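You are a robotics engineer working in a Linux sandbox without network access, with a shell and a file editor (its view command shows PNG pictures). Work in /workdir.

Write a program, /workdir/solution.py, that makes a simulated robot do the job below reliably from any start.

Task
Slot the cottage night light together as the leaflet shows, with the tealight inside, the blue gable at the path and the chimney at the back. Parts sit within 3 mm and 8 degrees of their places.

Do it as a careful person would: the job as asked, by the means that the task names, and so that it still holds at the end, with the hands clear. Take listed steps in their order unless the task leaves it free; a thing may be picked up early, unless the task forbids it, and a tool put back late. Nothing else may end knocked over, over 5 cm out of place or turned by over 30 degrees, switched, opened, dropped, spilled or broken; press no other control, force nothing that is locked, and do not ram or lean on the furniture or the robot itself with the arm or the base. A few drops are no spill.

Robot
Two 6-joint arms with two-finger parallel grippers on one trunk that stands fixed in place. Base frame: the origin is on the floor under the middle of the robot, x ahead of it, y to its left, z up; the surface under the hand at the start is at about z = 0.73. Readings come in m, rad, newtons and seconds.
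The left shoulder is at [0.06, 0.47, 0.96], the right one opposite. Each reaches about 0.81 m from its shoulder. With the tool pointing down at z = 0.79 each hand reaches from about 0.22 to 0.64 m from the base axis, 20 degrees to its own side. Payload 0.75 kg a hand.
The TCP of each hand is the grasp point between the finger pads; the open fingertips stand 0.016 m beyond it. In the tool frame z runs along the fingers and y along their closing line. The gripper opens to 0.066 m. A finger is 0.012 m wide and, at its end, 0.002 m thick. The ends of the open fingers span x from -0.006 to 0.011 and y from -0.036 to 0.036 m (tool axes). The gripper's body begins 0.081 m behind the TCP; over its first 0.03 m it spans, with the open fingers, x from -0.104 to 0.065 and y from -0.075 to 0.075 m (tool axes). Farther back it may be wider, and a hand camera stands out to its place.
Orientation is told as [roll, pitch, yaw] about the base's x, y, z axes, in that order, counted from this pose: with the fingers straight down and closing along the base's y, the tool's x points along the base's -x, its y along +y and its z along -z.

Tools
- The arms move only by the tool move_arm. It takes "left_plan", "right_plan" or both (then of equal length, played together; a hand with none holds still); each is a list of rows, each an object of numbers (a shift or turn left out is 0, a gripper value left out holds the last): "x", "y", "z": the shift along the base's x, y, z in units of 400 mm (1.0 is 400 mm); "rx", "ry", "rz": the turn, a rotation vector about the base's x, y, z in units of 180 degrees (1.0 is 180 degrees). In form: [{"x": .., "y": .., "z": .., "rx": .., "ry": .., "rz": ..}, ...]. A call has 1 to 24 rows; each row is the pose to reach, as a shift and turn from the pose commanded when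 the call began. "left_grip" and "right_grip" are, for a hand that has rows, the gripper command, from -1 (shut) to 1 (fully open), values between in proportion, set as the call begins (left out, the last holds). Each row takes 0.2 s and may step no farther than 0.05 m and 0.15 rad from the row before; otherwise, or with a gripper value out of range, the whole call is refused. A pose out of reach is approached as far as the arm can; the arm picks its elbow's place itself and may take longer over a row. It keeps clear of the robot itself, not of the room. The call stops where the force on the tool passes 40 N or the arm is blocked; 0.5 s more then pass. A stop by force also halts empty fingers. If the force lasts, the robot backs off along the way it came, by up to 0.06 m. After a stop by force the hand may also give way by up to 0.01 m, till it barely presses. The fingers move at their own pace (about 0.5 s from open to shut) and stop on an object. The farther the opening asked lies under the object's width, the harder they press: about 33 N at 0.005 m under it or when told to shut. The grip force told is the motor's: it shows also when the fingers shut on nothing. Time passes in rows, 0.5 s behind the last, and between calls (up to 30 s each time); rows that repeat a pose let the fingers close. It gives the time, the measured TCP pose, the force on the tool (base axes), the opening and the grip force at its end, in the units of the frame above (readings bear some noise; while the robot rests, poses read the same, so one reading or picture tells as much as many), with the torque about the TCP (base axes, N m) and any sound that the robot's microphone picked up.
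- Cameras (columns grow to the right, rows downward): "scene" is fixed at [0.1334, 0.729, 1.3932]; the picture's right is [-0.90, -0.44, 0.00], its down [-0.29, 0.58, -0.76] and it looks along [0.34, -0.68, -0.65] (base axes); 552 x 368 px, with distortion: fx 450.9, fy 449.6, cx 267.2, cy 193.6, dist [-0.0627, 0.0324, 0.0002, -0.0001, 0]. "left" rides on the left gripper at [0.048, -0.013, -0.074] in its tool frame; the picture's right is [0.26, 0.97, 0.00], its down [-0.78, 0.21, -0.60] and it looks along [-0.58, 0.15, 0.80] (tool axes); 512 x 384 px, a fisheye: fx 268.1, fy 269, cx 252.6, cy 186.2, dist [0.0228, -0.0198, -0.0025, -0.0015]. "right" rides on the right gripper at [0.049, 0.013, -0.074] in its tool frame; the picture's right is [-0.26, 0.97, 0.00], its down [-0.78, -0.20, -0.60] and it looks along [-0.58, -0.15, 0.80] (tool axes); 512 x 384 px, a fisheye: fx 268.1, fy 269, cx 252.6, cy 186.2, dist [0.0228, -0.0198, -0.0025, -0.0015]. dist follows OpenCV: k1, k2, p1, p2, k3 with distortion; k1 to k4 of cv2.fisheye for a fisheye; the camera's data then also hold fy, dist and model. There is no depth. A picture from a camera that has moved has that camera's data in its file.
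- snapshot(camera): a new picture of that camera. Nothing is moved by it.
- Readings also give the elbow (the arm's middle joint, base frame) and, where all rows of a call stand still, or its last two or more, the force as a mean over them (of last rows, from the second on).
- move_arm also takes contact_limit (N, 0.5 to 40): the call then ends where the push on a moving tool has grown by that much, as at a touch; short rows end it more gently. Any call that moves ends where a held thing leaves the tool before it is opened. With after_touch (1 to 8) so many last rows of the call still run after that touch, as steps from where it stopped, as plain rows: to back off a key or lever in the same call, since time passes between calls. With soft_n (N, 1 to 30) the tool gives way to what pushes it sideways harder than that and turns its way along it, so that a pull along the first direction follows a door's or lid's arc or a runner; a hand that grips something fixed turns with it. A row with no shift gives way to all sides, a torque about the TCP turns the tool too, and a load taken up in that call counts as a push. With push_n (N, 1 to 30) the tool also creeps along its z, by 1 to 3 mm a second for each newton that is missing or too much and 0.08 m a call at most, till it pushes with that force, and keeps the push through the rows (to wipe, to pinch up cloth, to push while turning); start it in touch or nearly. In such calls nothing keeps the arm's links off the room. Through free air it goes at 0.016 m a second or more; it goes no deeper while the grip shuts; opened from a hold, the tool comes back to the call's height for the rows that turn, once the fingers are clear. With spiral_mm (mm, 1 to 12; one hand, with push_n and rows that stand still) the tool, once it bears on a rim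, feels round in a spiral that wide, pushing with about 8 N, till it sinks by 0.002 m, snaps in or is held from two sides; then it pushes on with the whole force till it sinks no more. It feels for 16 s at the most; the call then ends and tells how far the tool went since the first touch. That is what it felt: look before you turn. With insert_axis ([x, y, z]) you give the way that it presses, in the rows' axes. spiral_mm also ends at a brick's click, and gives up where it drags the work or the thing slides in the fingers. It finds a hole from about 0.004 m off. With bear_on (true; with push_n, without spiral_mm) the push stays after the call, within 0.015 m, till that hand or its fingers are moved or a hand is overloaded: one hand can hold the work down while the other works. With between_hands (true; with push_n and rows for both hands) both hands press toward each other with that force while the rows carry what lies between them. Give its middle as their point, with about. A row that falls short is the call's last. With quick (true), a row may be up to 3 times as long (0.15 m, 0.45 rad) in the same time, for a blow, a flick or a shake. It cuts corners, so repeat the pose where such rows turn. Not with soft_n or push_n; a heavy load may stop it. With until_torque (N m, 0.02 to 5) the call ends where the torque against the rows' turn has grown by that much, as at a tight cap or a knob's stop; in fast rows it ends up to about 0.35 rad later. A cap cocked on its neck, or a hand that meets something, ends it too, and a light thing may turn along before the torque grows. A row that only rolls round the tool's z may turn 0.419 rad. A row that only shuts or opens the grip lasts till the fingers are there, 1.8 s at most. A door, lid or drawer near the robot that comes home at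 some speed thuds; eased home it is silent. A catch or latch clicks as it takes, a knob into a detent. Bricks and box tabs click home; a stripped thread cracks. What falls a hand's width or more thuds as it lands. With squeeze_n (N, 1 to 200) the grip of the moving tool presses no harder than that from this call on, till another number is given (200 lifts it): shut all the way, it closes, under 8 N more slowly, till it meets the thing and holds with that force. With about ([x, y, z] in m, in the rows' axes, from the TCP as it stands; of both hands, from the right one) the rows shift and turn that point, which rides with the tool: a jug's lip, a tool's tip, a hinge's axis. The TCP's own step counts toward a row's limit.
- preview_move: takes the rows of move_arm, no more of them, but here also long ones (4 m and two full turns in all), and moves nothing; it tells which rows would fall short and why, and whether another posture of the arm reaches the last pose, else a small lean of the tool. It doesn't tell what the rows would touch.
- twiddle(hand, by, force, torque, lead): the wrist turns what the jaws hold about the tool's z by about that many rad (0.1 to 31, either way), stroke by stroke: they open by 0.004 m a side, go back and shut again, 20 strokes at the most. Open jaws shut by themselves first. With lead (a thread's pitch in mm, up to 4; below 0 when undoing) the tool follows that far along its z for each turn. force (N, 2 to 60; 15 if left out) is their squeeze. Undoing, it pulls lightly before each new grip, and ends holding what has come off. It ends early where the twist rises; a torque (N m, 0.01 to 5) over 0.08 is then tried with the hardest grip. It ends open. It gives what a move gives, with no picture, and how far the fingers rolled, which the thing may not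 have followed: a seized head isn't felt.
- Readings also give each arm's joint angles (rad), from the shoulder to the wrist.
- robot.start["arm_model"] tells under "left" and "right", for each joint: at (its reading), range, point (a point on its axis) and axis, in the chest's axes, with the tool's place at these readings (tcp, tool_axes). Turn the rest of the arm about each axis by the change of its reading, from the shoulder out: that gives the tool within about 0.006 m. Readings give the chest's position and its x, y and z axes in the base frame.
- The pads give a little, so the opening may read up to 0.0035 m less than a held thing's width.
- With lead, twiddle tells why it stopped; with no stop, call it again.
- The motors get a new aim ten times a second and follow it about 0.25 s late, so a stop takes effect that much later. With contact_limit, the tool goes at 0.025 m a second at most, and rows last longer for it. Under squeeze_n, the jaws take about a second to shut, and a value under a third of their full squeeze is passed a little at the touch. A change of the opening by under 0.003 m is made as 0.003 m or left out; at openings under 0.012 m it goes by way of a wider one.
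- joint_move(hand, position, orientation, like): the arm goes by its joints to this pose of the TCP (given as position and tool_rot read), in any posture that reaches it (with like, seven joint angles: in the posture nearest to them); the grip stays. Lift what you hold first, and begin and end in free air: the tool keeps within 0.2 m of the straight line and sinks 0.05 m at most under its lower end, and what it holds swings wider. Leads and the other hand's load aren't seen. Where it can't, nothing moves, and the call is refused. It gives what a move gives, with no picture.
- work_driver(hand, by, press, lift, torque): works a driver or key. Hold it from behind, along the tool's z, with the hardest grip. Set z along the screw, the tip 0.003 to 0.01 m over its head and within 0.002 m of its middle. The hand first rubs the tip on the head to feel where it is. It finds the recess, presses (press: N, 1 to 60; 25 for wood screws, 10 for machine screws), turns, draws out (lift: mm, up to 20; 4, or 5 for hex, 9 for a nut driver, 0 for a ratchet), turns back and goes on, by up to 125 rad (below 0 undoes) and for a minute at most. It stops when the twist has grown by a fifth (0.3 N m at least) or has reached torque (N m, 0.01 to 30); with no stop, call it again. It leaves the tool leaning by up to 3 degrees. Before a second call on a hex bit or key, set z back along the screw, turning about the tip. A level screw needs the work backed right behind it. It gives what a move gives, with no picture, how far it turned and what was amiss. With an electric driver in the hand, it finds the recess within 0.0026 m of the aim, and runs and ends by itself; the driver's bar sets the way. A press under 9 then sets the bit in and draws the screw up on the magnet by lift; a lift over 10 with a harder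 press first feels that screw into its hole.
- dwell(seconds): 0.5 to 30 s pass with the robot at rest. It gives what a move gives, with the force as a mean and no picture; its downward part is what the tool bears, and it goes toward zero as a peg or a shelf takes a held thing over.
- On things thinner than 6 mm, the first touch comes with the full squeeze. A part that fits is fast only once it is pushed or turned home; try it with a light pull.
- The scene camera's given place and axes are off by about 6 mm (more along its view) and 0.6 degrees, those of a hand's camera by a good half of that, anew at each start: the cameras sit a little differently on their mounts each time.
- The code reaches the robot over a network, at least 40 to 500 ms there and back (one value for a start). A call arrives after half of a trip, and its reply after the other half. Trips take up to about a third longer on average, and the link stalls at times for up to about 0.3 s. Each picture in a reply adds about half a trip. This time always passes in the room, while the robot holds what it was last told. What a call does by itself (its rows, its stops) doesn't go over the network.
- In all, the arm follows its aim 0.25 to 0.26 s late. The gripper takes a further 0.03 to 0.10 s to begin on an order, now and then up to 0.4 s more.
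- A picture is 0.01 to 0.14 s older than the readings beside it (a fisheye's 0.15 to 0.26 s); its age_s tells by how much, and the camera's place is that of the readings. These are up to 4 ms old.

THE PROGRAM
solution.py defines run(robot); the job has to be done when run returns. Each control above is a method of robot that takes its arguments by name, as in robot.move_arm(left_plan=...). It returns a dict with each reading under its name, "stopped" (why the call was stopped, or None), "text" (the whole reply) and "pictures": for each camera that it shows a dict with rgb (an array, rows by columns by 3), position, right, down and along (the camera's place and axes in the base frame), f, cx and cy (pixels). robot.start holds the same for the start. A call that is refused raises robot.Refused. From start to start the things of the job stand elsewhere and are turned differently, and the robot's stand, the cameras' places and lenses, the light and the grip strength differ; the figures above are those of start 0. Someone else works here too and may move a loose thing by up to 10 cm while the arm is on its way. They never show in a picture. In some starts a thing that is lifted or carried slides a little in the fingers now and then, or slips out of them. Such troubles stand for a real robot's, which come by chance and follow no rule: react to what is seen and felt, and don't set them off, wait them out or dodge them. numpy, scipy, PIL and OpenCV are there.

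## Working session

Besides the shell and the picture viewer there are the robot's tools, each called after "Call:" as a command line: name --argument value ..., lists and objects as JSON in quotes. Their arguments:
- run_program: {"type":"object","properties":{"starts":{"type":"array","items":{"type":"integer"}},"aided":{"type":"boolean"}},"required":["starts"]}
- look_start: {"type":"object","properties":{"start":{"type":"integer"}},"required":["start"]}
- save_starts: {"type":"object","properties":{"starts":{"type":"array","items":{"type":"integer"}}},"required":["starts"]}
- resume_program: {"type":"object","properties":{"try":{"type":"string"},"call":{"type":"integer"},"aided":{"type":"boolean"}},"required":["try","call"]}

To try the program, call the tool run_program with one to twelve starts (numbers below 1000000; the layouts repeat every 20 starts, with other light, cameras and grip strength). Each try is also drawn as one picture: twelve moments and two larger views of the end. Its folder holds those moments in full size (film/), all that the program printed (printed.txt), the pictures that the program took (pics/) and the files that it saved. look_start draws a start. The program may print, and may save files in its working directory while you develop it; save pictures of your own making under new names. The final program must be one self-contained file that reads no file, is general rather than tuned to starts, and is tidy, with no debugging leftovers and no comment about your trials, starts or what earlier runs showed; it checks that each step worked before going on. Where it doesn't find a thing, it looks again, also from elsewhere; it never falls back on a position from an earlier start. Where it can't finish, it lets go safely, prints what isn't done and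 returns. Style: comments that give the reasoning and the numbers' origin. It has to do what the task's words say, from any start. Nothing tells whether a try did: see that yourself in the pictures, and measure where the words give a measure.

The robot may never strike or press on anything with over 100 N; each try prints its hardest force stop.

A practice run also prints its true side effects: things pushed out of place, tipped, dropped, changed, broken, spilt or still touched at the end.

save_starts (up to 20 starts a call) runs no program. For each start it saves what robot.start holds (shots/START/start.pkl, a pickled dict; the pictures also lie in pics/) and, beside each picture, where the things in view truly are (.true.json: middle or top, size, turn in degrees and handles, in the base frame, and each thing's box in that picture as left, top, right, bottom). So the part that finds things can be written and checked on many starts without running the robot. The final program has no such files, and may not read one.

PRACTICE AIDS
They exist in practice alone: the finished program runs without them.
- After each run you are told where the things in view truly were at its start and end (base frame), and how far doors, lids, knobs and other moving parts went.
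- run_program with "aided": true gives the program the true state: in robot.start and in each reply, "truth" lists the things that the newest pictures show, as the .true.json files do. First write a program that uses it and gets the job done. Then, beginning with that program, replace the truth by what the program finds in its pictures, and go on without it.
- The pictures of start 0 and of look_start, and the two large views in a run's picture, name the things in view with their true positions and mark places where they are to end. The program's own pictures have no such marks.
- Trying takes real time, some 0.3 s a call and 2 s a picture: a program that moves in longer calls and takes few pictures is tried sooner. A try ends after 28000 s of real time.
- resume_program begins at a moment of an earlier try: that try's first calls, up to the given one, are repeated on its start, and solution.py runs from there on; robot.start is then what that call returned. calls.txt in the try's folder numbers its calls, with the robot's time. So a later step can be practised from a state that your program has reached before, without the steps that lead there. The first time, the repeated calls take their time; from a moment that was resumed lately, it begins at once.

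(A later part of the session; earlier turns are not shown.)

```bash
cd /workdir; cat src/15_belief.py src/20_vision.py
```

```text
# ---------------------------------------------------------------------------------------------
# Belief: one Kalman filter holds the errors of both arms, of their cameras and of all things
# ---------------------------------------------------------------------------------------------

class Belief:
    def __init__(self):
        self.frames = []
        self.covariance = np.zeros((0, 0))

    def root(self):
        """A matrix that turns independent unit errors into errors of all the frames."""
        values, vectors = np.linalg.eigh(self.covariance)
        return vectors[:, values > 1e-11] * np.sqrt(values[values > 1e-11])

    def correct(self, change, covariance):
        for frame in self.frames:
            frame.absorb(change[frame.slot])
        self.covariance = covariance

    def observe(self, frame, seen, camera, doubt):
        """The camera, taken to be where it is believed, saw the frame at the pose seen."""
        slope = adjoint(inv(frame.pose())) @ (frame.twists() - camera.twists())
        gain = self.covariance @ slope.T @ np.linalg.inv(slope @ self.covariance @ slope.T + np.diag(doubt ** 2))
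        self.correct(gain @ as_six(inv(frame.pose()) @ seen), self.covariance - gain @ slope @ self.covariance)

    def saved(self):
        return self.covariance.copy(), [dict(vars(frame)) for frame in self.frames]

    def restore(self, saved):
        self.covariance = saved[0].copy()
        for frame, fields in zip(self.frames, saved[1]):
            vars(frame).update(fields)


class Frame:
    """A pose in its parent's frame, with six errors in the belief: a shift and a turn in its own axes."""

    def __init__(self, belief, parent=None, local=np.eye(4), doubt=np.zeros(6)):
        self.belief = belief
        self.slot = slice(len(belief.covariance), len(belief.covariance) + 6)
        belief.frames.append(self)
        belief.covariance = np.pad(belief.covariance, (0, 6))
        self.attach(parent, local, doubt)

    def attach(self, parent, local, doubt):
        self.parent, self.local = parent, local
        self.fade(0)
        self.loosen(doubt)

    def fade(self, kept):
        self.belief.covariance[self.slot] *= kept
        self.belief.covariance[:, self.slot] *= kept

    def loosen(self, doubt, axes=None):
        """Adds doubt, in the frame's own axes or in those of another pose in the room."""
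        root = np.diag(doubt) if axes is None else adjoint(inv(self.pose()) @ axes) * doubt
        self.belief.covariance[self.slot, self.slot] += root @ root.T

    def absorb(self, change):
        self.local = self.local @ nudge(change)

    def pose(self, change=None):
        local = self.local if change is None else self.local @ nudge(change[self.slot])
        return local if self.parent is None else self.parent.pose(change) @ local

    def twists(self, change=None):
        """How the frame moves in the room with each error of the belief."""
        twists = np.zeros((6, len(self.belief.covariance))) if self.parent is None else self.parent.twists(change)
        twists[:, self.slot] = adjoint(self.pose(change))
        return twists

    def doubt(self, other):
        """The standard deviations of this frame's pose against another's, in its own axes."""
        slope = adjoint(inv(self.pose())) @ (self.twists() - other.twists())
        return np.sqrt(np.diag(slope @ self.belief.covariance @ slope.T).clip(0))


class Body(Frame):
    """A frame with a shape. It hides and obstructs only while its place is known."""

    def __init__(self, belief, name, shape, parent=None):
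        super().__init__(belief, parent)
        self.name, self.shape, self.known = name, shape, parent is not None

    def middle(self):
        return carry(self.pose(), self.shape.middle)


# ---------------------------------------------------------------------------------------------
# Vision: shapes are fitted to the edges in the hand cameras' pictures
# ---------------------------------------------------------------------------------------------

def sample(image, uv):
    """The image at these pixel places, of any leading shape."""
    flat_uv = uv.reshape(len(uv), -1, 2).astype(np.float32)
    values = cv2.remap(image, flat_uv, None, cv2.INTER_LINEAR, borderMode=cv2.BORDER_REPLICATE)
    return values.reshape(uv.shape[:-1] + image.shape[2:])


def tint(rgb):
    logs = np.log(rgb + 8.0)  # the 8 keeps the grain of dark pixels from passing for colour
    return logs[..., ::2] - logs[..., 1:2]


def likeness(tints, surfaces):
    """0 to 1: how well these tints go with these surfaces."""
    known = TINTS[surfaces]
    return np.exp(-0.5 * (((tints - known[..., :2]) / known[..., 2:]) ** 2).sum(-1))


def table_tint(rgb):
    """The commonest tint among the light pixels is that of the grey table."""
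    small = cv2.blur(rgb.astype(np.float32), (5, 5))[::3, ::3].reshape(-1, 3)
    tints = tint(small[(small.max(1) < 250) & (small[:, 1] > np.percentile(small[:, 1], 55))])
    middle = np.array([0.0, -0.05])
    for width in (0.08, 0.05, 0.03, 0.03, 0.03):
        weights = np.exp(-0.5 * (norm(tints - middle) / width) ** 2) + 1e-12
        middle = weights @ tints / weights.sum()
    return middle


def hidden(points, eye, screens):
    """Which points the screens, each a shape and its pose, hide from the eye."""
    result = np.zeros(len(points), bool)
    sight = unit(points - eye)
    for shape, T in screens:
        middle = carry(T, shape.middle) - eye
        k = np.nonzero(~result & (middle @ middle - (sight @ middle) ** 2 < shape.radius ** 2))[0]
        if len(k):
            result[k] = shape.hides(carry(inv(T), points[k]), carry(inv(T), eye))
    return result


class Lens:
    """OpenCV's fisheye."""

    def __init__(self, data):
        self.focal = np.array([data["f"], data["fy"]])
        self.centre = np.array([data["cx"], data["cy"]])
        self.bend = np.asarray(data["dist"], float)
        self.size = np.array(data["rgb"].shape[1::-1])

    def pixels(self, points):
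        across = np.hypot(points[..., 0], points[..., 1]) + 1e-12
        angle = np.arctan2(across, points[..., 2]).clip(0, 1.3)
        scale = angle * (1 + angle ** 2 * np.polyval(self.bend[::-1], angle ** 2)) / across
        return points[..., :2] * scale[..., None] * self.focal + self.centre

    def shows(self, points, screens=(), border=4):
        """Which points lie in the picture and behind no screen, all in the camera's frame."""
        uv = self.pixels(points)
        seen = (uv > border).all(1) & (uv < self.size - 1 - border).all(1)
        seen &= norm((uv - self.centre) / self.focal) < 0.98  # farther out the lens goes black
        seen[seen] = ~hidden(points[seen], np.zeros(3), screens)
        return seen


class Picture:
    """A picture with its colour cast taken out, and the frame of the camera that took it."""

    def __init__(self, rgb, cast, lens, camera):
        self.rgb = (rgb * np.exp([-cast[0], 0, -cast[1]])).astype(np.float32)
        self.lens, self.camera = lens, camera


class Edges:
    """The visible pieces of one shape's edges, and the steps in the picture that may be theirs."""

    def __init__(self, picture, shape, T, screens):
        self.picture = picture
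        lens = picture.lens
        sight = inv(T)[:3, 3] - shape.points
        distance = norm(sight)
        facing = np.einsum("nij,nj->ni", shape.normals, sight) / distance[:, None]
        with np.errstate(invalid="ignore"):
            wide = shape.widths * facing * lens.focal[0] / distance[:, None]  # in pixels
        front = facing > 0
        k = np.nonzero(np.where(shape.smooth, front[:, 0] != front[:, 1], front.any(1)))[0]
        k = k[lens.shows(carry(T, shape.points[k]), screens)]
        # Side a is the face that shows wider; side b is the other face, or what lies behind.
        a = np.argmax(np.where(front[k], wide[k], -1), axis=1)
        wide_a, wide_b = wide[k, a], np.where(front[k, 1 - a], wide[k, 1 - a], np.inf)
        surfaces = np.c_[shape.surfaces[k, a], np.where(front[k, 1 - a] & (wide_b > 0.7), shape.surfaces[k, 1 - a], ANY)]
        points = carry(T, shape.points[k])
        uv = lens.pixels(points)
        along = lens.pixels(points + shape.spans[k] @ T[:3, :3].T) - uv
        inward = lens.pixels(points + shape.ways[k, a] @ T[:3, :3].T * 1e-4) - uv
        across = unit(along)[:, ::-1] * (1, -1)
        across *= np.where((across * inward).sum(1) > 0, -1, 1)[:, None]
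        # A face that shows narrower than two pixels melts into its neighbours.
        keep = (wide_a > 2) & ((wide_b > 2) | (wide_b <= 0.7)) & (norm(along) > 0.5)
        self.index, self.uv, self.across, self.surfaces = k[keep], uv[keep], across[keep], surfaces[keep]
        self.weights = np.minimum(norm(along[keep]) / 3, 1)
        # Faces of one paint may be lit alike, so their crease need not show.
        self.telling = self.weights * (self.surfaces[:, 0] != self.surfaces[:, 1])
        points = points[keep]
        pull = np.stack([((lens.pixels(points + step) - self.uv) * self.across).sum(1)
                         for step in np.eye(3) * 1e-5], axis=1) / 1e-5
        self.by_twist = np.hstack([pull, np.cross(points, pull)])  # pixels across, for a twist in the camera's frame

    def search(self, reach):
        """Keeps for each piece the three likeliest steps within reach (pixels) across it."""
        steps = np.arange(-np.ceil(reach) - 2.5, np.ceil(reach) + 2.6, 0.5)
        line = self.uv[:, None] + steps[:, None] * self.across[:, None]
        along = self.across[:, None, ::-1] * (1, -1)
        colours = sum(sample(self.picture.rgb, line + k * along) for k in (-1, 0, 1)) / 3
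        slope = norm(colours[:, 2:] - colours[:, :-2])[:, 2:-2] + norm(colours[:, 4:] - colours[:, :-4])[:, 1:-1] / 2
        before, here, after = slope[:, :-2], slope[:, 1:-1], slope[:, 2:]
        side_a, side_b = colours[:, :-8], colours[:, 8:]
        strength = here / (colours[:, 4:-4].mean(-1) + 30)
        score = strength ** 2 / (strength ** 2 + 0.15 ** 2) * ((here > before) & (here >= after))
        inner, outer = self.surfaces.T[:, :, None]
        score *= (0.03 + 0.97 * likeness(tint(side_a), inner) ** 0.5) * (0.03 + 0.97 * likeness(tint(side_b), outer) ** 0.5)
        # An outline seldom has the same strong paint behind it; such a step is rather a crease.
        score *= 1 - 0.7 * ((outer == ANY) & np.isin(inner, (RED, GREEN, BLUE, CLAY))) * likeness(tint(side_b), inner) ** 0.5
        rank = SHADES[inner] - SHADES[outer]
        lighter = np.where(np.isin(inner, (GRIP, BLACK)) & (outer == ANY), -1, np.where(np.abs(rank) >= 2, np.sign(rank), 0))
        score *= np.where((side_a - side_b).sum(-1) * lighter < 0, 0.03, 1)
        peak = steps[4:-4] + 0.25 * ((before - after) / np.minimum(before - 2 * here + after, -1e-6)).clip(-1, 1)
        best = np.argsort(-score, axis=1)[:, :3]
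        self.offsets, self.scores = np.take_along_axis(peak, best, 1), np.take_along_axis(score, best, 1)


class Fit:
    """Finds the change of the belief that lays the wanted bodies' edges on the pictures' edges.

    It works on x, the errors counted in their standard deviations. The belief stays as it is until
    accept() is called. With a seed above 0 the search begins at a random place within the doubt.
    """

    STRAY = 0.08  # a step that scores less than this is as likely to be clutter
    ENOUGH = 0.5  # of a body's edges have to be found; clutter alone gives up to about 0.35

    def __init__(self, pictures, wanted, seed=0):
        self.pictures, self.wanted, self.belief = pictures, wanted, wanted[0].belief
        self.root = self.belief.root()
        self.random = np.random.default_rng(seed)
        self.x = self.random.normal(size=self.root.shape[1]) * (0.8 if seed else 0)
        self.information = np.eye(len(self.x))
        self.hits = np.zeros(0, bool)
        for step, size in ((self.sweep, 1), (self.sweep, 0.3), (self.polish, 1.2), (self.polish, 0.6)):
            if not self.linearise(size if step == self.sweep else 0):
                break
            step(size)

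    def linearise(self, share):
        change = self.root @ self.x
        poses = {body: body.pose(change) for body in self.belief.frames
                 if isinstance(body, Body) and (body.known or body in self.wanted)}
        self.found, slopes = [], []
        for picture in self.pictures:
            view = inv(picture.camera.pose(change))
            screens = [(body.shape, view @ T) for body, T in poses.items()]
            for body in self.wanted:
                edges = Edges(picture, body.shape, view @ poses[body], screens)
                if len(edges.uv):
                    twists = adjoint(view) @ (body.twists(change) - picture.camera.twists(change))
                    slopes.append(edges.by_twist @ (twists @ self.root))
                    edges.search(np.clip(2.5 * share * np.percentile(norm(slopes[-1]), 80), 3, 24))
                    self.found.append((body, edges))
        if self.found:
            self.slope = np.vstack(slopes)  # pixels for each standard deviation
            self.offsets, self.scores, self.weights = (np.concatenate([getattr(edges, field) for _, edges in self.found])
                                                       for field in ("offsets", "scores", "weights"))
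        return self.found

    def sweep(self, share):
        """Tries many x at once and draws them together, so that a wrong edge can't trap the fit."""
        k = self.random.permutation(len(self.slope))[:400]
        _, sizes, ways = np.linalg.svd(self.slope[k] / np.sqrt(len(k)), full_matrices=False)
        ways = ways[:min(10, np.sum(sizes * share > 0.35))]  # the few ways in which the doubt shows
        if not len(ways):
            return
        slope, offsets, scores = (a.astype(np.float32) for a in (self.slope[k] @ ways.T, self.offsets[k], self.scores[k]))
        weights = self.weights[k] * len(self.slope) / len(k)
        middle, root = np.zeros(len(ways)), np.eye(len(ways)) * share
        for _ in range(7):
            tries = middle + self.random.normal(size=(300, len(middle))) @ root.T
            tries[0] = middle
            blur = max(1.0, 0.35 * np.median(norm(slope @ root)))
            miss = ((tries @ slope.T).astype(np.float32)[..., None] - offsets) / np.float32(blur)
            merit = (scores / (1 + miss * miss)).max(-1) @ weights / 2 - 0.5 * ((tries + ways @ self.x) ** 2).sum(1)
            best = tries[np.argsort(-merit)[:30]]
            middle = best.mean(0)
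            root = np.linalg.cholesky(0.75 * np.atleast_2d(np.cov(best.T)) + 0.25 * root @ root.T)
        self.x += middle @ ways

    def polish(self, blur):
        """Least squares on the steps near the edges, each weighted by how likely it is the right one."""
        move = np.zeros(len(self.x))
        for _ in range(6):
            miss = self.offsets - (self.slope @ move)[:, None]
            trust = self.scores * np.exp(-0.5 * (miss / blur) ** 2)
            trust /= trust.sum(1, keepdims=True) + self.STRAY
            # Neighbouring pieces share their errors, so each counts as good to one pixel only.
            self.information = self.slope.T @ ((self.weights * trust.sum(1))[:, None] * self.slope) + np.eye(len(move))
            move += np.linalg.solve(self.information, self.slope.T @ (self.weights * (trust * miss).sum(1)) - move - self.x)
        self.x += move
        self.hits = (self.scores * (np.abs(miss) < 1.0)).max(1) > 0.15

    def count(self, body, paint=None):
        """How many pieces of the body's edges, or of those of one paint, were found, and how many should show."""
        found = total = first = 0
        for other, edges in self.found:
            if other is body:
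                weights = edges.telling if paint is None else edges.telling * (edges.surfaces == paint).any(1)
                found += weights @ self.hits[first:first + len(edges.uv)]
                total += weights.sum()
            first += len(edges.uv)
        return found, total

    def support(self, body, paint=None):
        """The share of the body's edges that were found; a few pieces alone don't count for much."""
        found, total = self.count(body, paint)
        return found / (total + 4)

    def misses(self, body):
        return self.count(body)[1] > 12 and self.support(body) < self.ENOUGH

    def merit(self):
        return sum(2 * found - total for found, total in map(self.count, self.wanted)) - 0.5 * self.x @ self.x

    def accept(self):
        self.belief.correct(self.root @ self.x, self.root @ np.linalg.solve(self.information, self.root.T))
```

```bash
cd /workdir; cat src/30_arm.py src/35_kit.py
```

```text
# ---------------------------------------------------------------------------------------------
# Kinematics, from robot.start["arm_model"]. All joints at 0 point the arm straight up.
# ---------------------------------------------------------------------------------------------

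UPPER_ARM, FOREARM, HAND = np.array([0.0596, 0, 0.3]), 0.3, 0.1997
STRETCH = 0.592  # from shoulder to wrist; the robot gives up about 0.006 m farther out
# The joints' ranges less a margin for their errors. The wrist always bends one way and stays clear
# of straight, so the robot's own choice of joint angles is the one that is planned here.
LOWEST, HIGHEST = np.array([-2.0, -1.2, 0.3, -1.9, 0.3, -2.93]), np.array([2.0, 1.17, 2.75, 1.9, 2.1, 2.93])
DOWNWARD = np.diag([-1.0, 1, -1])  # the tool's axes at roll = pitch = yaw = 0


def about(axis, angle):
    """Rotations about y (axis 1) or z (axis 2) for any number of angles."""
    i, j = (axis + 1) % 3, (axis + 2) % 3
    R = np.zeros(np.shape(angle) + (3, 3))
    R[..., axis, axis] = 1
    R[..., i, i] = R[..., j, j] = np.cos(angle)
    R[..., j, i], R[..., i, j] = np.sin(angle), -np.sin(angle)
    return R


JOINT_AXES = (2, 1, 1, 2, 1, 2)


def links(q):
    """Each link's rotation, the elbow and the wrist, seen from the shoulder."""
    turns = [about(2, q[..., 0])]
    for joint in range(1, 6):
        turns.append(turns[-1] @ about(JOINT_AXES[joint], q[..., joint]))
    elbow = turns[1] @ UPPER_ARM
    return turns, elbow, elbow + FOREARM * turns[2][..., 2]


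def forward(q):
    turns, _, wrist = links(q)
    T = np.zeros(q.shape[:-1] + (4, 4))
    T[..., :3, :3], T[..., :3, 3], T[..., 3, 3] = turns[5], wrist + HAND * turns[5][..., 2], 1
    return T


def joint_twists(q):
    turns, elbow, wrist = links(q)
    axes = np.array([R[:, axis] for R, axis in zip(turns, JOINT_AXES)])
    return np.vstack([np.cross([0 * elbow, 0 * elbow, elbow, wrist, wrist, wrist], axes).T, axes.T])


def inverse(T):
    """The joint angles for poses seen from the shoulder; the elbow is straight where they lie too far."""
    x, y, z = np.moveaxis(T[..., :3, 3] - HAND * T[..., :3, 2], -1, 0)
    upper, crook = norm(UPPER_ARM), np.arctan2(UPPER_ARM[0], UPPER_ARM[2])
    bend = np.arccos(((x * x + y * y + z * z - upper ** 2 - FOREARM ** 2) / (2 * upper * FOREARM)).clip(-1, 1))
    waist = np.arctan2(y, x)
    lift = np.arctan2(np.hypot(x, y), z) - np.arctan2(FOREARM * np.sin(bend), upper + FOREARM * np.cos(bend)) - crook
    M = np.swapaxes(about(2, waist) @ about(1, lift + bend + crook), -1, -2) @ T[..., :3, :3]
    return np.stack([waist, lift, bend + crook, np.arctan2(M[..., 1, 2], M[..., 0, 2]),
                     np.arccos(M[..., 2, 2].clip(-1, 1)), np.arctan2(M[..., 2, 1], -M[..., 2, 0])], -1)


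def allowed(q, spare=0.0):
    """Whether the arm can stand so, with so many radians to spare at each joint."""
    turns, _, wrist = links(q)
    # The corners of the camera on the hand's back, which must keep off the forearm when the wrist bends far.
    corners = np.swapaxes(turns[2], -1, -2) @ turns[5] @ np.array([[-0.104, -0.104], [-0.03, 0.03], [0.05, 0.05]])
    clear = ((np.hypot(corners[..., 0, :], corners[..., 1, :]) > 0.05 + 0.1 * spare) | (corners[..., 2, :] > 0)).all(-1)
    return clear & (q > LOWEST + spare).all(-1) & (q < HIGHEST - spare).all(-1) & (norm(wrist) < STRETCH - 0.1 * spare)


def tool_pose(x, y, z, yaw=0.0, pitch=0.0, roll=0.0):
    return pose((x, y, z), Rotation.from_euler("xyz", [roll, pitch, yaw]).as_matrix() @ DOWNWARD)


class Chain(Frame):
    """The joints. Their zeros are off by up to some degrees; local holds those six offsets."""

    angles = np.zeros(6)

    def absorb(self, change):
        self.local = self.local + change

    def true_angles(self, change):
        return self.angles + self.local + (0 if change is None else change[self.slot])

    def pose(self, change=None):
        return self.parent.pose(change) @ forward(self.true_angles(change))

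    def twists(self, change=None):
        twists = self.parent.twists(change)
        twists[:, self.slot] = adjoint(self.parent.pose(change)) @ joint_twists(self.true_angles(change))
        return twists


# ---------------------------------------------------------------------------------------------
# A hand: its readings, its camera and its moves
# ---------------------------------------------------------------------------------------------

FULLY_OPEN = 0.066
STIFFNESS = 800  # N/m: how hard the hand presses down for the way that its command lies beyond it


class Trouble(Exception):
    """A step didn't work. The text says what was seen or felt."""


class Hand:
    # What the model of the arm leaves unexplained, and the travel over which that changes.
    LEFT_OVER, LEFT_OVER_TRAVEL = spread(0.6, 0.6, 0.6, 0.12, 0.12, 0.12), 0.15
    # Friction: a joint starts to move only when its command is this far (rad) ahead of it.
    PLAY = np.array([2.7, 14, 7.3, 2.4, 3.4, 2.3]) * 1e-3

    def __init__(self, robot, belief, name):
        self.robot, self.name, self.side = robot, name, 1 if name == "left" else -1
        self.origin = pose((0.06, 0.47 * self.side, 0.96))
        self.shoulder = Frame(belief, None, self.origin, spread(3, 3, 2, 0.2, 0.2, 0.2))
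        self.chain = Chain(belief, self.shoulder, np.zeros(6), np.array([1.0, 0.5, 0.5, 2.5, 2.5, 2.5]) * DEG)
        self.tool = Frame(belief, self.chain, np.eye(4), self.LEFT_OVER)
        self.fingers = [Body(belief, "finger", finger_shape(side), self.tool) for side in (-1, 1)]
        self.housing = Body(belief, "gripper", housing_shape(), self.tool)
        self.limbs = [Body(belief, "arm", solid(sides), self.shoulder)
                      for sides in (((-30, 85), (-45, 45), (120, 330)), ((-32, 32), (-40, 40), (-30, 320)))]
        self.read(robot.start)
        data = robot.start["pictures"][name]
        given = pose(data["position"], Rotation.from_matrix(np.c_[data["right"], data["down"], data["along"]]).as_matrix())
        self.camera = Frame(belief, self.tool, inv(self.origin @ forward(self.angles)) @ given,
                            spread(2.2, 2.2, 3.7, 0.35, 0.35, 0.35))
        self.lens, self.casts = Lens(data), []
        self.held = None
        self.partner = None
        self.command = None  # the commanded joint angles, while they are known
        self.bias = np.zeros(6)  # what the sag in middle() leaves over

    @property
    def angles(self):
        return self.chain.angles

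    def read(self, reply):
        roll, pitch, yaw = reply[self.name + "_tool_rot"]
        angles = inverse(inv(self.origin) @ tool_pose(*reply[self.name + "_position"], yaw, pitch, roll))
        distance, angle = apart(forward(angles), forward(self.angles))
        self.chain.angles = angles
        kept = np.exp(-((distance + 0.1 * angle) / self.LEFT_OVER_TRAVEL) ** 1.5 - 0.005)
        self.tool.local = nudge(as_six(self.tool.local) * kept)
        self.tool.fade(kept)
        self.tool.loosen(self.LEFT_OVER * np.sqrt(1 - kept ** 2))
        self.opening = max(reply[self.name + "_opening"], 0.0)
        for body, local in zip(self.fingers + self.limbs, self.finger_poses(self.opening) + self.limb_poses(angles)):
            body.local = local

    def call(self, tool, **arguments):
        reply = getattr(self.robot, tool)(**arguments)
        self.read(reply)
        self.partner.read(reply)  # an arm at rest creeps by some millimetres
        return reply

    @staticmethod
    def finger_poses(opening):
        return [pose((0, side * opening / 2, 0)) for side in (-1, 1)]

    def limb_poses(self, angles):
        turns, elbow, _ = links(angles + self.chain.local)
        return [pose(turn=turns[1]), pose(elbow, turns[2])]

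    def pose(self, angles=None):
        """Where the tool truly is, or would be at these readings."""
        return self.shoulder.pose() @ forward((self.angles if angles is None else angles) + self.chain.local) @ self.tool.local

    def angles_for(self, T):
        return inverse(inv(self.shoulder.pose()) @ T @ inv(self.tool.local)) - self.chain.local

    def solids(self, angles=None, opening=None):
        """The two fingers, the housing and the two links as shapes with their poses."""
        angles = self.angles if angles is None else angles
        T = self.pose(angles)
        poses = [T @ local for local in self.finger_poses(self.opening if opening is None else opening)] + [T]
        poses += [self.shoulder.pose() @ local for local in self.limb_poses(angles)]
        return [(body.shape, T) for body, T in zip(self.fingers + [self.housing] + self.limbs, poses)]

    def load(self, angles=None):
        return [(self.held.shape, self.pose(angles) @ self.held.local)] if self.held else []

    def develop(self, rgb):
        if len(self.casts) < 7:
            self.casts.append(table_tint(rgb))
        return Picture(rgb, np.median(self.casts, axis=0), self.lens, self.camera)

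    def snapshot(self):
        return self.develop(self.robot.snapshot(camera=self.name)["pictures"][self.name]["rgb"])

    def middle(self, angles):
        """The command that holds the joints here without leaning on their friction; the arm sags under its weight."""
        _, elbow, wrist = links(angles)
        elbow, wrist = (about(2, -angles[0]) @ np.c_[elbow, wrist])[0]
        return angles + self.bias - np.array([0, 0.036 * wrist, 0.027 * (wrist - elbow), 0, 0, 0])

    def lead(self):
        return (self.command - self.middle(self.angles)).clip(-self.PLAY, self.PLAY)

    def learn(self, before):
        """After a free move: a joint that moved is at the end of its play, any other within it."""
        moved = self.angles - before
        expected = np.where(np.abs(moved) > 0.002, np.sign(moved) * self.PLAY, self.lead())
        self.bias += 0.2 * (self.command - self.middle(self.angles) - expected).clip(-0.006, 0.006)

    def take_over(self):
        """Rows count from the commanded pose, which isn't told; a joint move to where the hand is sets it."""
        self.command = self.middle(self.angles)
        T = self.origin @ forward(self.command)
        self.call("joint_move", hand=self.name, position=T[:3, 3].tolist(),
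                  orientation=Rotation.from_matrix(T[:3, :3] @ DOWNWARD).as_euler("xyz").tolist())

    def send(self, commands, **options):
        """Plays commanded joint angles, a row each, putting in rows where a step would be too long."""
        poses = [forward(self.command)]
        for T in forward(np.array(commands)):
            start = poses[-1]
            distance, angle = apart(start, T)
            count = int(max(distance / 0.048, angle / 0.145)) + 1
            poses += [between(start, T, (i + 1) / count) for i in range(count)]
        for first in range(0, len(poses) - 1, 24):
            start = poses[first]
            rows = [np.r_[(T[:3, 3] - start[:3, 3]) / 0.4, rot_vector(T[:3, :3] @ start[:3, :3].T) / np.pi]
                    for T in poses[first + 1:first + 25]]
            plan = [dict(zip(("x", "y", "z", "rx", "ry", "rz"), row.tolist())) for row in rows]
            reply = self.call("move_arm", **{self.name + "_plan": plan}, **options)
            if reply["stopped"]:
                self.take_over()
                raise Trouble(f"the {self.name} arm was stopped: {reply['stopped']}")
        self.command = np.array(commands[-1])

    def follow(self, path, rest=1, **options):
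        """Moves through joint angles with each command ahead of its joint by the play, so that friction doesn't hold it back."""
        last, lead, commands = self.angles, self.lead(), []
        for angles in path:
            moving = np.abs(angles - last) > 0.001  # less is within the noise of the readings
            lead = np.where(moving, np.sign(angles - last) * self.PLAY, lead)
            last = np.where(moving, angles, last)
            commands.append(self.middle(angles) + lead)
        self.send(commands + commands[-1:] * rest, **options)

    def line(self, T, step=0.015):
        """Joint angles along the straight way to a pose."""
        start = self.pose()
        distance, angle = apart(start, T)
        count = int(max(distance / step, angle / 0.08)) + 1
        path = self.angles_for(np.array([between(start, T, (i + 1) / count) for i in range(count)]))
        if not allowed(path, -0.04).all():
            raise Trouble(f"the {self.name} arm can't reach there")
        return path

    def slopes(self, point):
        """How a point that rides with the tool shifts, and how the tool turns, with each joint."""
        return adjoint(pose(-point) @ self.shoulder.pose()) @ joint_twists(self.angles + self.chain.local)

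    def settle(self, T, tip, within=0.4):
        """Brings the tip (a point in the tool's frame) to its place at T within so many millimetres.

        Only short calls are free of scatter, and turning the shoulder or the elbow back takes a long
        one. So the hand comes down in small steps, and the wrist makes up for small misses.
        """
        tolerance = spread(within, within, 2 * within, within, within, 0.6 * within)
        for _ in range(16):
            now = self.pose()
            miss = np.r_[carry(T, tip) - carry(now, tip), rot_vector(T[:3, :3] @ now[:3, :3].T)]
            if (np.abs(miss) < tolerance).all():
                break
            miss[2] = max(miss[2], -0.003) if miss[2] > -0.009 else miss[2] + 0.006
            slopes, lead = self.slopes(carry(now, tip)) / tolerance[:, None], self.lead()
            used = np.ones(6, bool)
            while True:
                step = np.zeros(6)
                step[used] = np.linalg.lstsq(slopes[:, used], miss / tolerance, rcond=None)[0]
                slack = np.sign(step) * self.PLAY - lead
                worth = np.where(used, np.abs(step) / (0.0005 + 0.1 * np.abs(slack)), np.inf)
                if worth.min() >= 1 or used.sum() <= 2:
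                    break
                used[np.argmin(worth)] = False
            before = self.angles
            self.send([self.command + 0.7 * step + 0.8 * slack * used])
            self.learn(before)

    def lower(self, by, force, step=0.002):
        """Goes straight down until it has gone so far or presses so hard; tells how far it went."""
        top = self.pose()[2, 3]
        down = np.linalg.solve(self.slopes(self.pose()[:3, 3]), [0, 0, -1, 0, 0, 0])
        slack = np.where(np.abs(down) > 0.3, np.sign(down) * self.PLAY - self.lead(), 0)
        asked = gone = 0.0
        while gone < by - 0.0005 and (asked - gone) * STIFFNESS < force:
            more = np.clip(by - gone, 0.0015, step)
            down = np.linalg.solve(self.slopes(self.pose()[:3, 3]), [0, 0, -more, 0, 0, 0])
            self.send([self.command + down + slack])
            asked, gone, slack = asked + more, top - self.pose()[2, 3], 0
        return gone

    def relax(self):
        """Takes the command back to where the hand is, so that it neither presses nor creeps."""
        self.send([self.middle(self.angles)] * 2)

    def grip(self, opening, **options):
        self.send([self.command] * 4, **{self.name + "_grip": float(np.clip(2 * opening / FULLY_OPEN - 1, -1, 1))}, **options)


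# ---------------------------------------------------------------------------------------------
# The things of the job: how they look, how they may lie, how they are held and where they go
# ---------------------------------------------------------------------------------------------

PINCH = np.array([2.5, 0, 13]) * MM  # where the fingertips meet, in the tool's frame
X, Y = np.eye(3)[:2]
HALF_TURN = flat(yaw=np.pi)


def at(x, y, z=0.0, degrees=0.0):
    return flat(x * MM, y * MM, z * MM, degrees * DEG)


def grasps_at(point, closing, leans):
    """Tool poses that pinch a point (mm) from above, leaning by so many degrees, either way round."""
    poses = []
    for lean, side in product(leans, (-1, 1)):
        way = rot(closing * lean * DEG) @ -UP
        turn = np.c_[np.cross(side * closing, way), side * closing, way]
        # A leaning fingertip dips with its corner, so the pinch goes up by as much.
        poses.append(pose(np.array(point) * MM + 0.005 * abs(np.sin(lean * DEG)) * UP - turn @ PINCH, turn))
    return poses


class Thing(Body):
    """paints: its colours. downs: the own directions that point down as it rests, the usual one first.
    twins: the poses in which it looks the same. grasps: tool poses in its frame, with the fingers
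    width (mm) apart. seat: its place on the base. entry: how far above that (mm) it meets its mates."""

    def __init__(self, belief, name, shape, paints, downs=(-UP,), twins=(np.eye(4), HALF_TURN), grasps=(), width=4,
                 seat=None, entry=0.0, mates=()):
        super().__init__(belief, name, shape)
        self.paints, self.downs, self.twins = paints, unit(downs), np.array(twins)
        self.grasps, self.width, self.seat, self.entry, self.mates = np.array(grasps), width * MM, seat, entry * MM, mates
        self.round = len(twins) > 2
        self.double = None  # a pose in which it looks nearly the same
        self.seated = False


def make_kit(belief):
    """The base, the two racks, and the parts in the leaflet's order."""
    leans = range(-44, 45, 4)
    spins = [flat(yaw=angle) for angle in np.arange(24) * 15 * DEG]

    def flat_part(name, shape, paint, grasps, seat, entry=9.5, mates=()):
        return Thing(belief, name, shape, [paint], (Y, -Y), grasps=grasps, seat=seat, entry=entry, mates=mates)

    def round_part(name, shape, paints, downs, height, width, seat, entry, mates=()):
        grasps = [spin @ T for spin in spins for T in grasps_at((0, 0, height), Y, range(0, 131, 10))]
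        return Thing(belief, name, shape, paints, downs, spins, grasps, width, seat, entry, mates)

    # The base is too wide for the grip; it is held by spreading the fingertips in its recess.
    base = Thing(belief, "base", base_shape(), [WOOD], width=0,
                 grasps=[at(*RECESS) @ spin @ T for spin in spins for T in grasps_at((0, 0, -1), Y, range(0, 41, 8))])
    racks = [Thing(belief, name, rack_shape(), [SLATE]) for name in ("left rack", "right rack")]
    tealight = round_part("tealight", tealight_shape(), [WHITE, FLAME], (-UP, X), 10, 38, at(*RECESS, -4), 4)
    gables = [flat_part(name, gable_shape(paint == BLUE), paint, grasps_at((0, 0, 62), Y, leans), at(*slot))
              for name, paint, slot in zip(("blue gable", "window gable"), (BLUE, PLY), GABLE_SLOTS)]
    walls = [flat_part("side wall", wall_shape(), PLY, grasps_at((0, 0, 33), Y, leans), at(x, RECESS[1], 0, 90), 58, gables)
             for x in (-36, 36)]
    roof = Thing(belief, "roof", roof_shape(), [RED], (-UP, (1, 0, 0.87), (-1, 0, 0.87), Y, -Y), [np.eye(4)],
                 grasps_at((0, 0, 4), X, range(-56, 57, 8)), 10.8, at(*RECESS, 88), 12, gables + walls)
    pot = round_part("chimney pot", pot_shape(), [CLAY], (-UP, (1, 0, -0.08), UP), 19, 21.2,
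                     roof.seat @ at(*PEG), 10.5, [roof])
    roof.double, pot.double = HALF_TURN, pose((0, 0, 27 * MM), rot(np.pi * X))
    tabbed = [flat_part("tabbed tree half", tabbed_shape(), GREEN, grasps_at((0, 0, 24), Y, leans) + grasps_at((0, 0, 42), Y, leans),
                        at(*slot))
              for slot in TREE_SLOTS]
    # A pointed half is held beside its middle, where the prongs of the other half won't meet the fingers.
    beside = [T for side in (-1, 1) for T in grasps_at((12 * side, 0, 21), side * Y, range(20, 51, 6))]
    pointed = [flat_part("pointed tree half", pointed_shape(), GREEN, beside, at(*slot, 0, 90), 59.5, [mate])
               for slot, mate in zip(TREE_SLOTS, tabbed)]
    snowman = round_part("snowman", snowman_shape(), [WHITE, BLACK], (-UP, (1, 0, 0.08)), 6, 22.4, at(*SNOWMAN_HOLE), 10)
    along = [T for x in (0, -12.5, 12.5) for T in grasps_at((x, 0, 14), Y, leans)]
    fences = [flat_part("fence", fence_shape(), WHITE, along, at(*slot)) for slot in FENCE_SLOTS[::-1]]
    # Where the panels stand in their racks at first: in slots 8 mm deep.
    slots = {part: (racks[0], at(x, y, -8 if y == 29 else 1.5)) for pair, y in ((gables, 96), (walls, 29), (tabbed, -34), (fences, -96))
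             for part, x in zip(pair, (-60, 60))}
    slots.update({part: (racks[1], at(75, y, -8)) for part, y in zip(pointed, (30, 95))})
    return base, racks, [tealight, *gables, *walls, roof, pot, *tabbed, *pointed, snowman, *fences], slots
```

```bash
cd /workdir; cat src/40_room.py src/60_plan.py src/70_job.py
```

```text
# ---------------------------------------------------------------------------------------------
# The room: what is in the way, how to get past it, and where to look from
# ---------------------------------------------------------------------------------------------

TABLE = 0.73
TRUNK = solid(((-50, 180), (-600, 600), (760, 840)), ((-25, 145), (385, 555), (840, 930)), ((-25, 145), (-555, -385), (840, 930)))
# From their foot: the leaflet on its stand, which leans back by 30 degrees, and other work beside it.
LEAFLET = Shape().block(box((0, 300), (-250, 300), (0,)) + box((170, 300), (-250, 300), (300,))).done()
CLUTTER = solid(((0, 200), (-800, -300), (0, 110)))


class Room:
    def __init__(self, robot):
        self.belief = Belief()
        self.random = np.random.default_rng(0)
        self.table = Frame(self.belief, None, flat(z=TABLE), spread(0, 0, 3, 0.1, 0.1, 0))
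        self.hands = self.left, self.right = [Hand(robot, self.belief, name) for name in ("left", "right")]
        self.left.partner, self.right.partner = self.right, self.left
        self.base, self.racks, self.parts, self.slots = make_kit(self.belief)
        self.things = [self.base] + self.racks + self.parts
        self.ahead, self.aside = 0.53, 0.6  # so far the table is known to be free of fixtures
        self.margin = 0.045  # until the cameras have shown the arms' errors, which reach some centimetres

    def solids(self, without=()):
        """The things that stand somewhere."""
        held = [hand.held for hand in self.hands]
        return [(thing.shape, thing.pose()) for thing in self.things if thing.known and thing not in held + list(without)]

    def make_space(self, thing):
        """The leaflet and the other work stand behind whatever is found in front of them."""
        x, y, _ = carry(thing.pose(), thing.shape.corners).T
        self.ahead = x[np.abs(y) < 0.25].max(initial=self.ahead)
        self.aside = x[y < -0.25].max(initial=self.aside)

    def fixtures(self):
        return [(TRUNK, np.eye(4)), (LEAFLET, flat(self.ahead + 0.03, 0, TABLE)), (CLUTTER, flat(self.aside + 0.04, 0, TABLE))]

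    def obstacles(self, hand):
        return self.solids() + self.fixtures() + hand.partner.solids() + hand.partner.load()

    @staticmethod
    def gap(moving, obstacles):
        lowest = min(carry(T, shape.corners)[:, 2].min() for shape, T in moving)
        return min(lowest - TABLE, clearance(moving, obstacles))

    def route(self, hand, goal, obstacles):
        """Stops in joint space that lead to the goal past the obstacles, or None."""
        ends = [hand.angles, goal]

        def gap(angles):
            return self.gap(hand.solids(angles) + hand.load(angles), obstacles)
        tight = [(hand.pose(angles), gap(angles)) for angles in ends]

        def free(a, b):
            path = joint_line(a, b, 0.015)
            if not allowed(path, -0.04).all():
                return False
            for angles in self.random.permutation(path):
                # Where an end of the way is tight, the gap has to widen with the distance from it.
                needed = min(there - 0.002 + 0.2 * apart(T, hand.pose(angles))[0] for T, there in tight)
                if gap(angles) < min(self.margin, needed):
                    return False
            return True

        def raised(angles, height):
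            """Higher up, and drawn toward the shoulder as far as the arm's reach needs it."""
            T = hand.pose(angles)
            inward = unit((hand.origin - T)[:3, 3] * (1, 1, 0))
            tries = hand.angles_for(np.array([shifted(T, height * UP + pull * inward) for pull in np.arange(0, 0.1, 0.01)]))
            return tries[np.argmax(allowed(tries))]

        if free(*ends):
            return [goal]
        for height in (0.03, 0.06, 0.1, 0.15):
            top = max(T[2, 3] for T, _ in tight) + height
            for stops in ([raised(angles, height) for angles in ends],
                          [raised(angles, top - T[2, 3]) for angles, (T, _) in zip(ends, tight)]):
                if free(*stops) and free(ends[0], stops[0]) and free(stops[1], goal):
                    return stops + [goal]
        # Otherwise two trees of random stops grow from the ends until they meet.
        trees = [[[angles]] for angles in ends]
        for turn in range(160):
            mine, other = trees[turn % 2], trees[1 - turn % 2]
            parent = mine[self.random.integers(len(mine))]
            stop = raised(parent[-1], self.random.uniform(0, 0.08)) + self.random.normal(size=6) * (0.1, 0.08, 0.1, 0.15, 0.15, 0.3)
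            if free(parent[-1], stop):
                mine.append(parent + [stop])
                for branch in other[::-1][:3]:
                    if free(stop, branch[-1]):
                        first, second = (branch, mine[-1]) if turn % 2 else (mine[-1], branch)
                        return first[1:] + second[::-1]
        return None

    def travel(self, hand, goal, may_ask=True):
        """Takes the hand to these joint angles; the other arm makes way if it has to."""
        partner = hand.partner.solids() + hand.partner.load()
        blocked = may_ask and clearance(hand.solids(goal) + hand.load(goal), partner) < 0.012
        stops = None if blocked else self.route(hand, goal, self.obstacles(hand))
        if stops is None:
            if not may_ask:
                raise Trouble(f"no free way for the {hand.name} arm")
            self.go_home(hand.partner, may_ask=False)
            return self.travel(hand, goal, may_ask=False)
        path = [hand.angles]
        for stop in stops:
            # The arm trails its command and would cut a corner, unless it waits there for a row.
            path += list(joint_line(path[-1], stop, 0.04)) + [stop]
        before = path[-3] if len(path) > 3 else hand.angles
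        hand.follow(path[1:], rest=0)
        hand.learn(before)
        if apart(hand.pose(), hand.pose(goal))[0] > 0.02:
            hand.take_over()
            raise Trouble(f"the {hand.name} arm fell short of its goal")

    def go_home(self, hand, may_ask=True):
        self.travel(hand, hand.angles_for(tool_pose(0.33, 0.36 * hand.side, 0.98)), may_ask)

    def viewpoint(self, hand, points, distances, dislike, targets=(), others=None, roam=False):
        """Joint angles from which the hand's camera sees most of the points.

        dislike rates lines of sight. The targets don't count as hiding the points. others are further
        solids to look past and to keep off; without them the other arm is taken to make way.
        With roam, a pose unlike the present one is preferred to a near one.
        """
        count, random = 5000, self.random
        centre = (points.min(0) + points.max(0)) / 2
        sight = unit(random.normal(size=(count, 3)))
        sight[:, 2] = -np.abs(sight[:, 2])
        # The picture is free of the fingers from 6 to 27 degrees off the tool's axis.
        aim = unit(np.c_[random.uniform(-0.5, -0.1, count), random.uniform(-0.2, 0.2, count), np.ones(count)])
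        poses = np.tile(np.eye(4), (count, 1, 1))
        poses[:, :3, :3] = axes_along(sight, random.normal(size=(count, 3))) @ np.swapaxes(axes_along(aim, X), 1, 2)
        distance = random.uniform(*distances, count)
        poses[:, :3, 3] = centre - sight * distance[:, None] - poses[:, :3, :3] @ hand.camera.local[:3, 3]
        angles = hand.angles_for(poses)
        cost = dislike(sight) + 2 * distance + (-0.1 if roam else 0.06) * norm(angles - hand.angles) + 0.1 * np.abs(angles[:, 3])
        cost[~allowed(angles, 0.06)] = np.inf
        obstacles, screens = self.solids() + self.fixtures(), self.solids(targets) + (others or [])
        best, least, tried = None, np.inf, 0
        for i in np.argsort(cost)[:150]:
            if cost[i] >= least or tried == 25:
                break
            own = hand.solids(angles[i]) + hand.load(angles[i])
            if self.gap(own, obstacles) < self.margin + 0.005 or clearance(own, others or []) < 0.035:
                continue
            view = inv(poses[i] @ hand.camera.local)
            unseen = 1 - hand.lens.shows(carry(view, points), [(shape, view @ T) for shape, T in own + screens], 12).mean()
            tried += 1
            if cost[i] + 2 * unseen < least:
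                best, least = angles[i], cost[i] + 2 * unseen
        return best

    def view(self, hand, points, distances, dislike, targets=()):
        """A picture of these points."""
        for farther in (1, 1.4, 2):
            angles = self.viewpoint(hand, points, np.multiply(distances, farther), dislike, targets)
            if angles is not None:
                break
        else:
            raise Trouble(f"no place for the {hand.name} camera to look from")
        if abs(hand.partner.pose()[1, 3] - points[:, 1].mean()) < 0.2:
            self.go_home(hand.partner)
        self.travel(hand, angles)
        return hand.snapshot()

    def see(self, pictures, wanted):
        """Corrects the belief by fresh pictures; tells which of the wanted bodies showed where they should."""
        while wanted:
            fit = Fit(pictures, wanted)
            for seed in (1, 2, 3):
                if any(fit.misses(body) for body in wanted):
                    fit = max(fit, Fit(pictures, wanted, seed), key=Fit.merit)
            missed = [body for body in wanted if fit.misses(body)]
            if not missed:
                fit.accept()
                return [body for body in wanted if fit.support(body) >= Fit.ENOUGH]
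            wanted = [body for body in wanted if body is not min(missed, key=fit.support)]
        return []


def joint_line(a, b, step):
    """Joint angles from a to b, so close that no corner of the hand goes farther than step at a time."""
    poses = forward(np.linspace(a, b, 9))
    corners = carry(poses, [(0, 0, 0.06), (0.1, 0, -0.1), (-0.1, 0, -0.1)])
    count = int(max(8 * norm(np.diff(corners, axis=0)).max() / step, np.abs(b - a).max() / (3.3 * step))) + 1
    return np.linspace(a, b, count + 1)[1:]


def axes_along(z, hint):
    y = unit(np.cross(z, hint))
    return np.stack([np.cross(y, z), y, z], -1)


def outline(bodies, count=60):
    """Some points on the bodies' edges, in the room."""
    return np.vstack([carry(body.pose(), body.shape.points[::len(body.shape.points) * len(bodies) // count + 1]) for body in bodies])


def from_above(degrees, bearing=None, weight=1.0):
    """Rates lines of sight by how far they are from looking down so steeply, and along a bearing either way."""
    def dislike(sight):
        cost = np.abs(np.arcsin(-sight[:, 2]) - degrees * DEG)
        if bearing is not None:
            cost = cost + 0.7 * (1 - np.abs(unit(sight[:, :2]) @ unit(bearing[:2])))
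        return weight * cost
    return dislike


# ---------------------------------------------------------------------------------------------
# Planning: which hand holds a thing how, so that it can both take it and set it down
# ---------------------------------------------------------------------------------------------

SPARE_OPENING = 0.010  # the fingers come and go this much wider than the thing
HOVER = 0.014  # how far above a thing the fingertips, or above its mates a held part, pause for a look


def strain(hand, poses):
    """Rates tool poses; near the ends of its joints or of its reach the arm is less exact."""
    angles = hand.angles_for(poses)
    near_ends = (np.exp((LOWEST - angles) / 0.12) + np.exp((angles - HIGHEST) / 0.12)).sum(-1)
    stretched = np.exp((norm(links(angles)[2]) - STRETCH) / 0.015)
    cost = near_ends + stretched + 0.1 * np.abs(angles[..., 3]) + 0.03 * np.abs(angles[..., 5]) + np.arccos(-poses[..., 2, 2]) ** 2
    return np.where(allowed(angles, 0.02), cost, np.inf)


def headroom(thing, T, tool):
    """How far the tool has to rise for its fingertips to hover above the thing, which lies at T."""
    return carry(T, thing.shape.corners)[:, 2].max() - carry(tool, PINCH)[2] + HOVER


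def shaft(hand, tool, height, opening, obstacles):
    """The least gap around the hand on its way straight up from a tool pose; -1 if it can't go that way."""
    path = hand.angles_for(np.array([shifted(tool, rise * UP) for rise in np.linspace(0, height, int(height / 0.015) + 2)]))
    if not allowed(path, 0.01).all():
        return -1.0
    return min(Room.gap(hand.solids(angles, opening), obstacles) for angles in path)


def crowding(gap):
    """Rates a gap; the hand is placed to about a millimetre."""
    return np.inf if gap < 0.0012 else 0.004 / gap


def choose(room, thing, goals, hands=None, shunned=()):
    """The hand, the grasp and the one of the goals (poses of the thing) that suit best, or None."""
    start, opening = thing.pose(), thing.width + SPARE_OPENING
    obstacles = room.solids([thing]) + room.fixtures()
    # The fingers come from above, so they have to close sideways.
    grasps = [T for T in thing.grasps if abs((start @ T)[2, 1]) < 0.15 and not any(T is other for other in shunned)]
    if not grasps:
        return None
    hands = hands or room.hands
    takes, puts = start @ np.array(grasps), np.array(goals)[:, None] @ np.array(grasps)
    costs = np.array([strain(hand, takes) + strain(hand, puts) for hand in hands])
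    costs += 12 * norm(carry(np.array(grasps), [PINCH])[:, 0, :2])  # held beside its middle, a part turns more easily
    costs[:, np.abs(puts[..., 2, 1]) > 0.15] = np.inf
    checked = {}

    def room_for(hand, tool, height):
        key = hand, tuple(tool.round(4).ravel())  # a round thing has the same tool poses many times over
        if key not in checked:
            checked[key] = crowding(shaft(hand, tool, height, opening, obstacles))
        return checked[key]

    best, least = None, np.inf
    for index in np.argsort(costs, axis=None):
        h, g, k = np.unravel_index(index, costs.shape)
        if costs[h, g, k] >= least - 0.2 or len(checked) > (400 if best is None else 60):
            break
        cost = costs[h, g, k] + room_for(hands[h], takes[k], headroom(thing, start, takes[k]))
        if cost < least:
            cost += room_for(hands[h], puts[g, k], max(headroom(thing, goals[g], puts[g, k]), thing.entry + HOVER))
        if cost < least:
            best, least = (hands[h], grasps[k], g), cost
    return best


# ---------------------------------------------------------------------------------------------
# The job
# ---------------------------------------------------------------------------------------------

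def survey(room):
    """Finds everything, and learns the errors of the arms and their cameras on the way."""
    for hand in room.hands:
        room.see([hand.develop(hand.robot.start["pictures"][hand.name]["rgb"])], hand.fingers)
        hand.take_over()
    for hand in room.hands:
        hand.follow(hand.line(shifted(hand.pose(), (0, 0.06 * hand.side, 0))))
        room.see([hand.snapshot()], hand.fingers)
    room.go_home(room.right)
    search(room, [room.base], (0.46, 0.04))
    for hand, rack in zip(room.hands, room.racks):
        # The base's slots make it the best mark; each view has the wrist at other angles.
        for turn in range(5):
            bearing = rot(turn * 72 * DEG * UP) @ X
            points = outline([room.base])
            angles = room.viewpoint(hand, points, (0.2, 0.28), from_above((75, 45)[turn % 2], bearing), roam=True)
            if angles is not None:
                room.travel(hand, angles)
                room.see([hand.snapshot()], [room.base] + hand.fingers)
        search(room, [rack], (0.42, 0.32 * hand.side))
        room.go_home(hand)
    search(room, [part for part in room.parts if part not in room.slots], LOOKOUTS[0])
    room.margin = 0.014
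```

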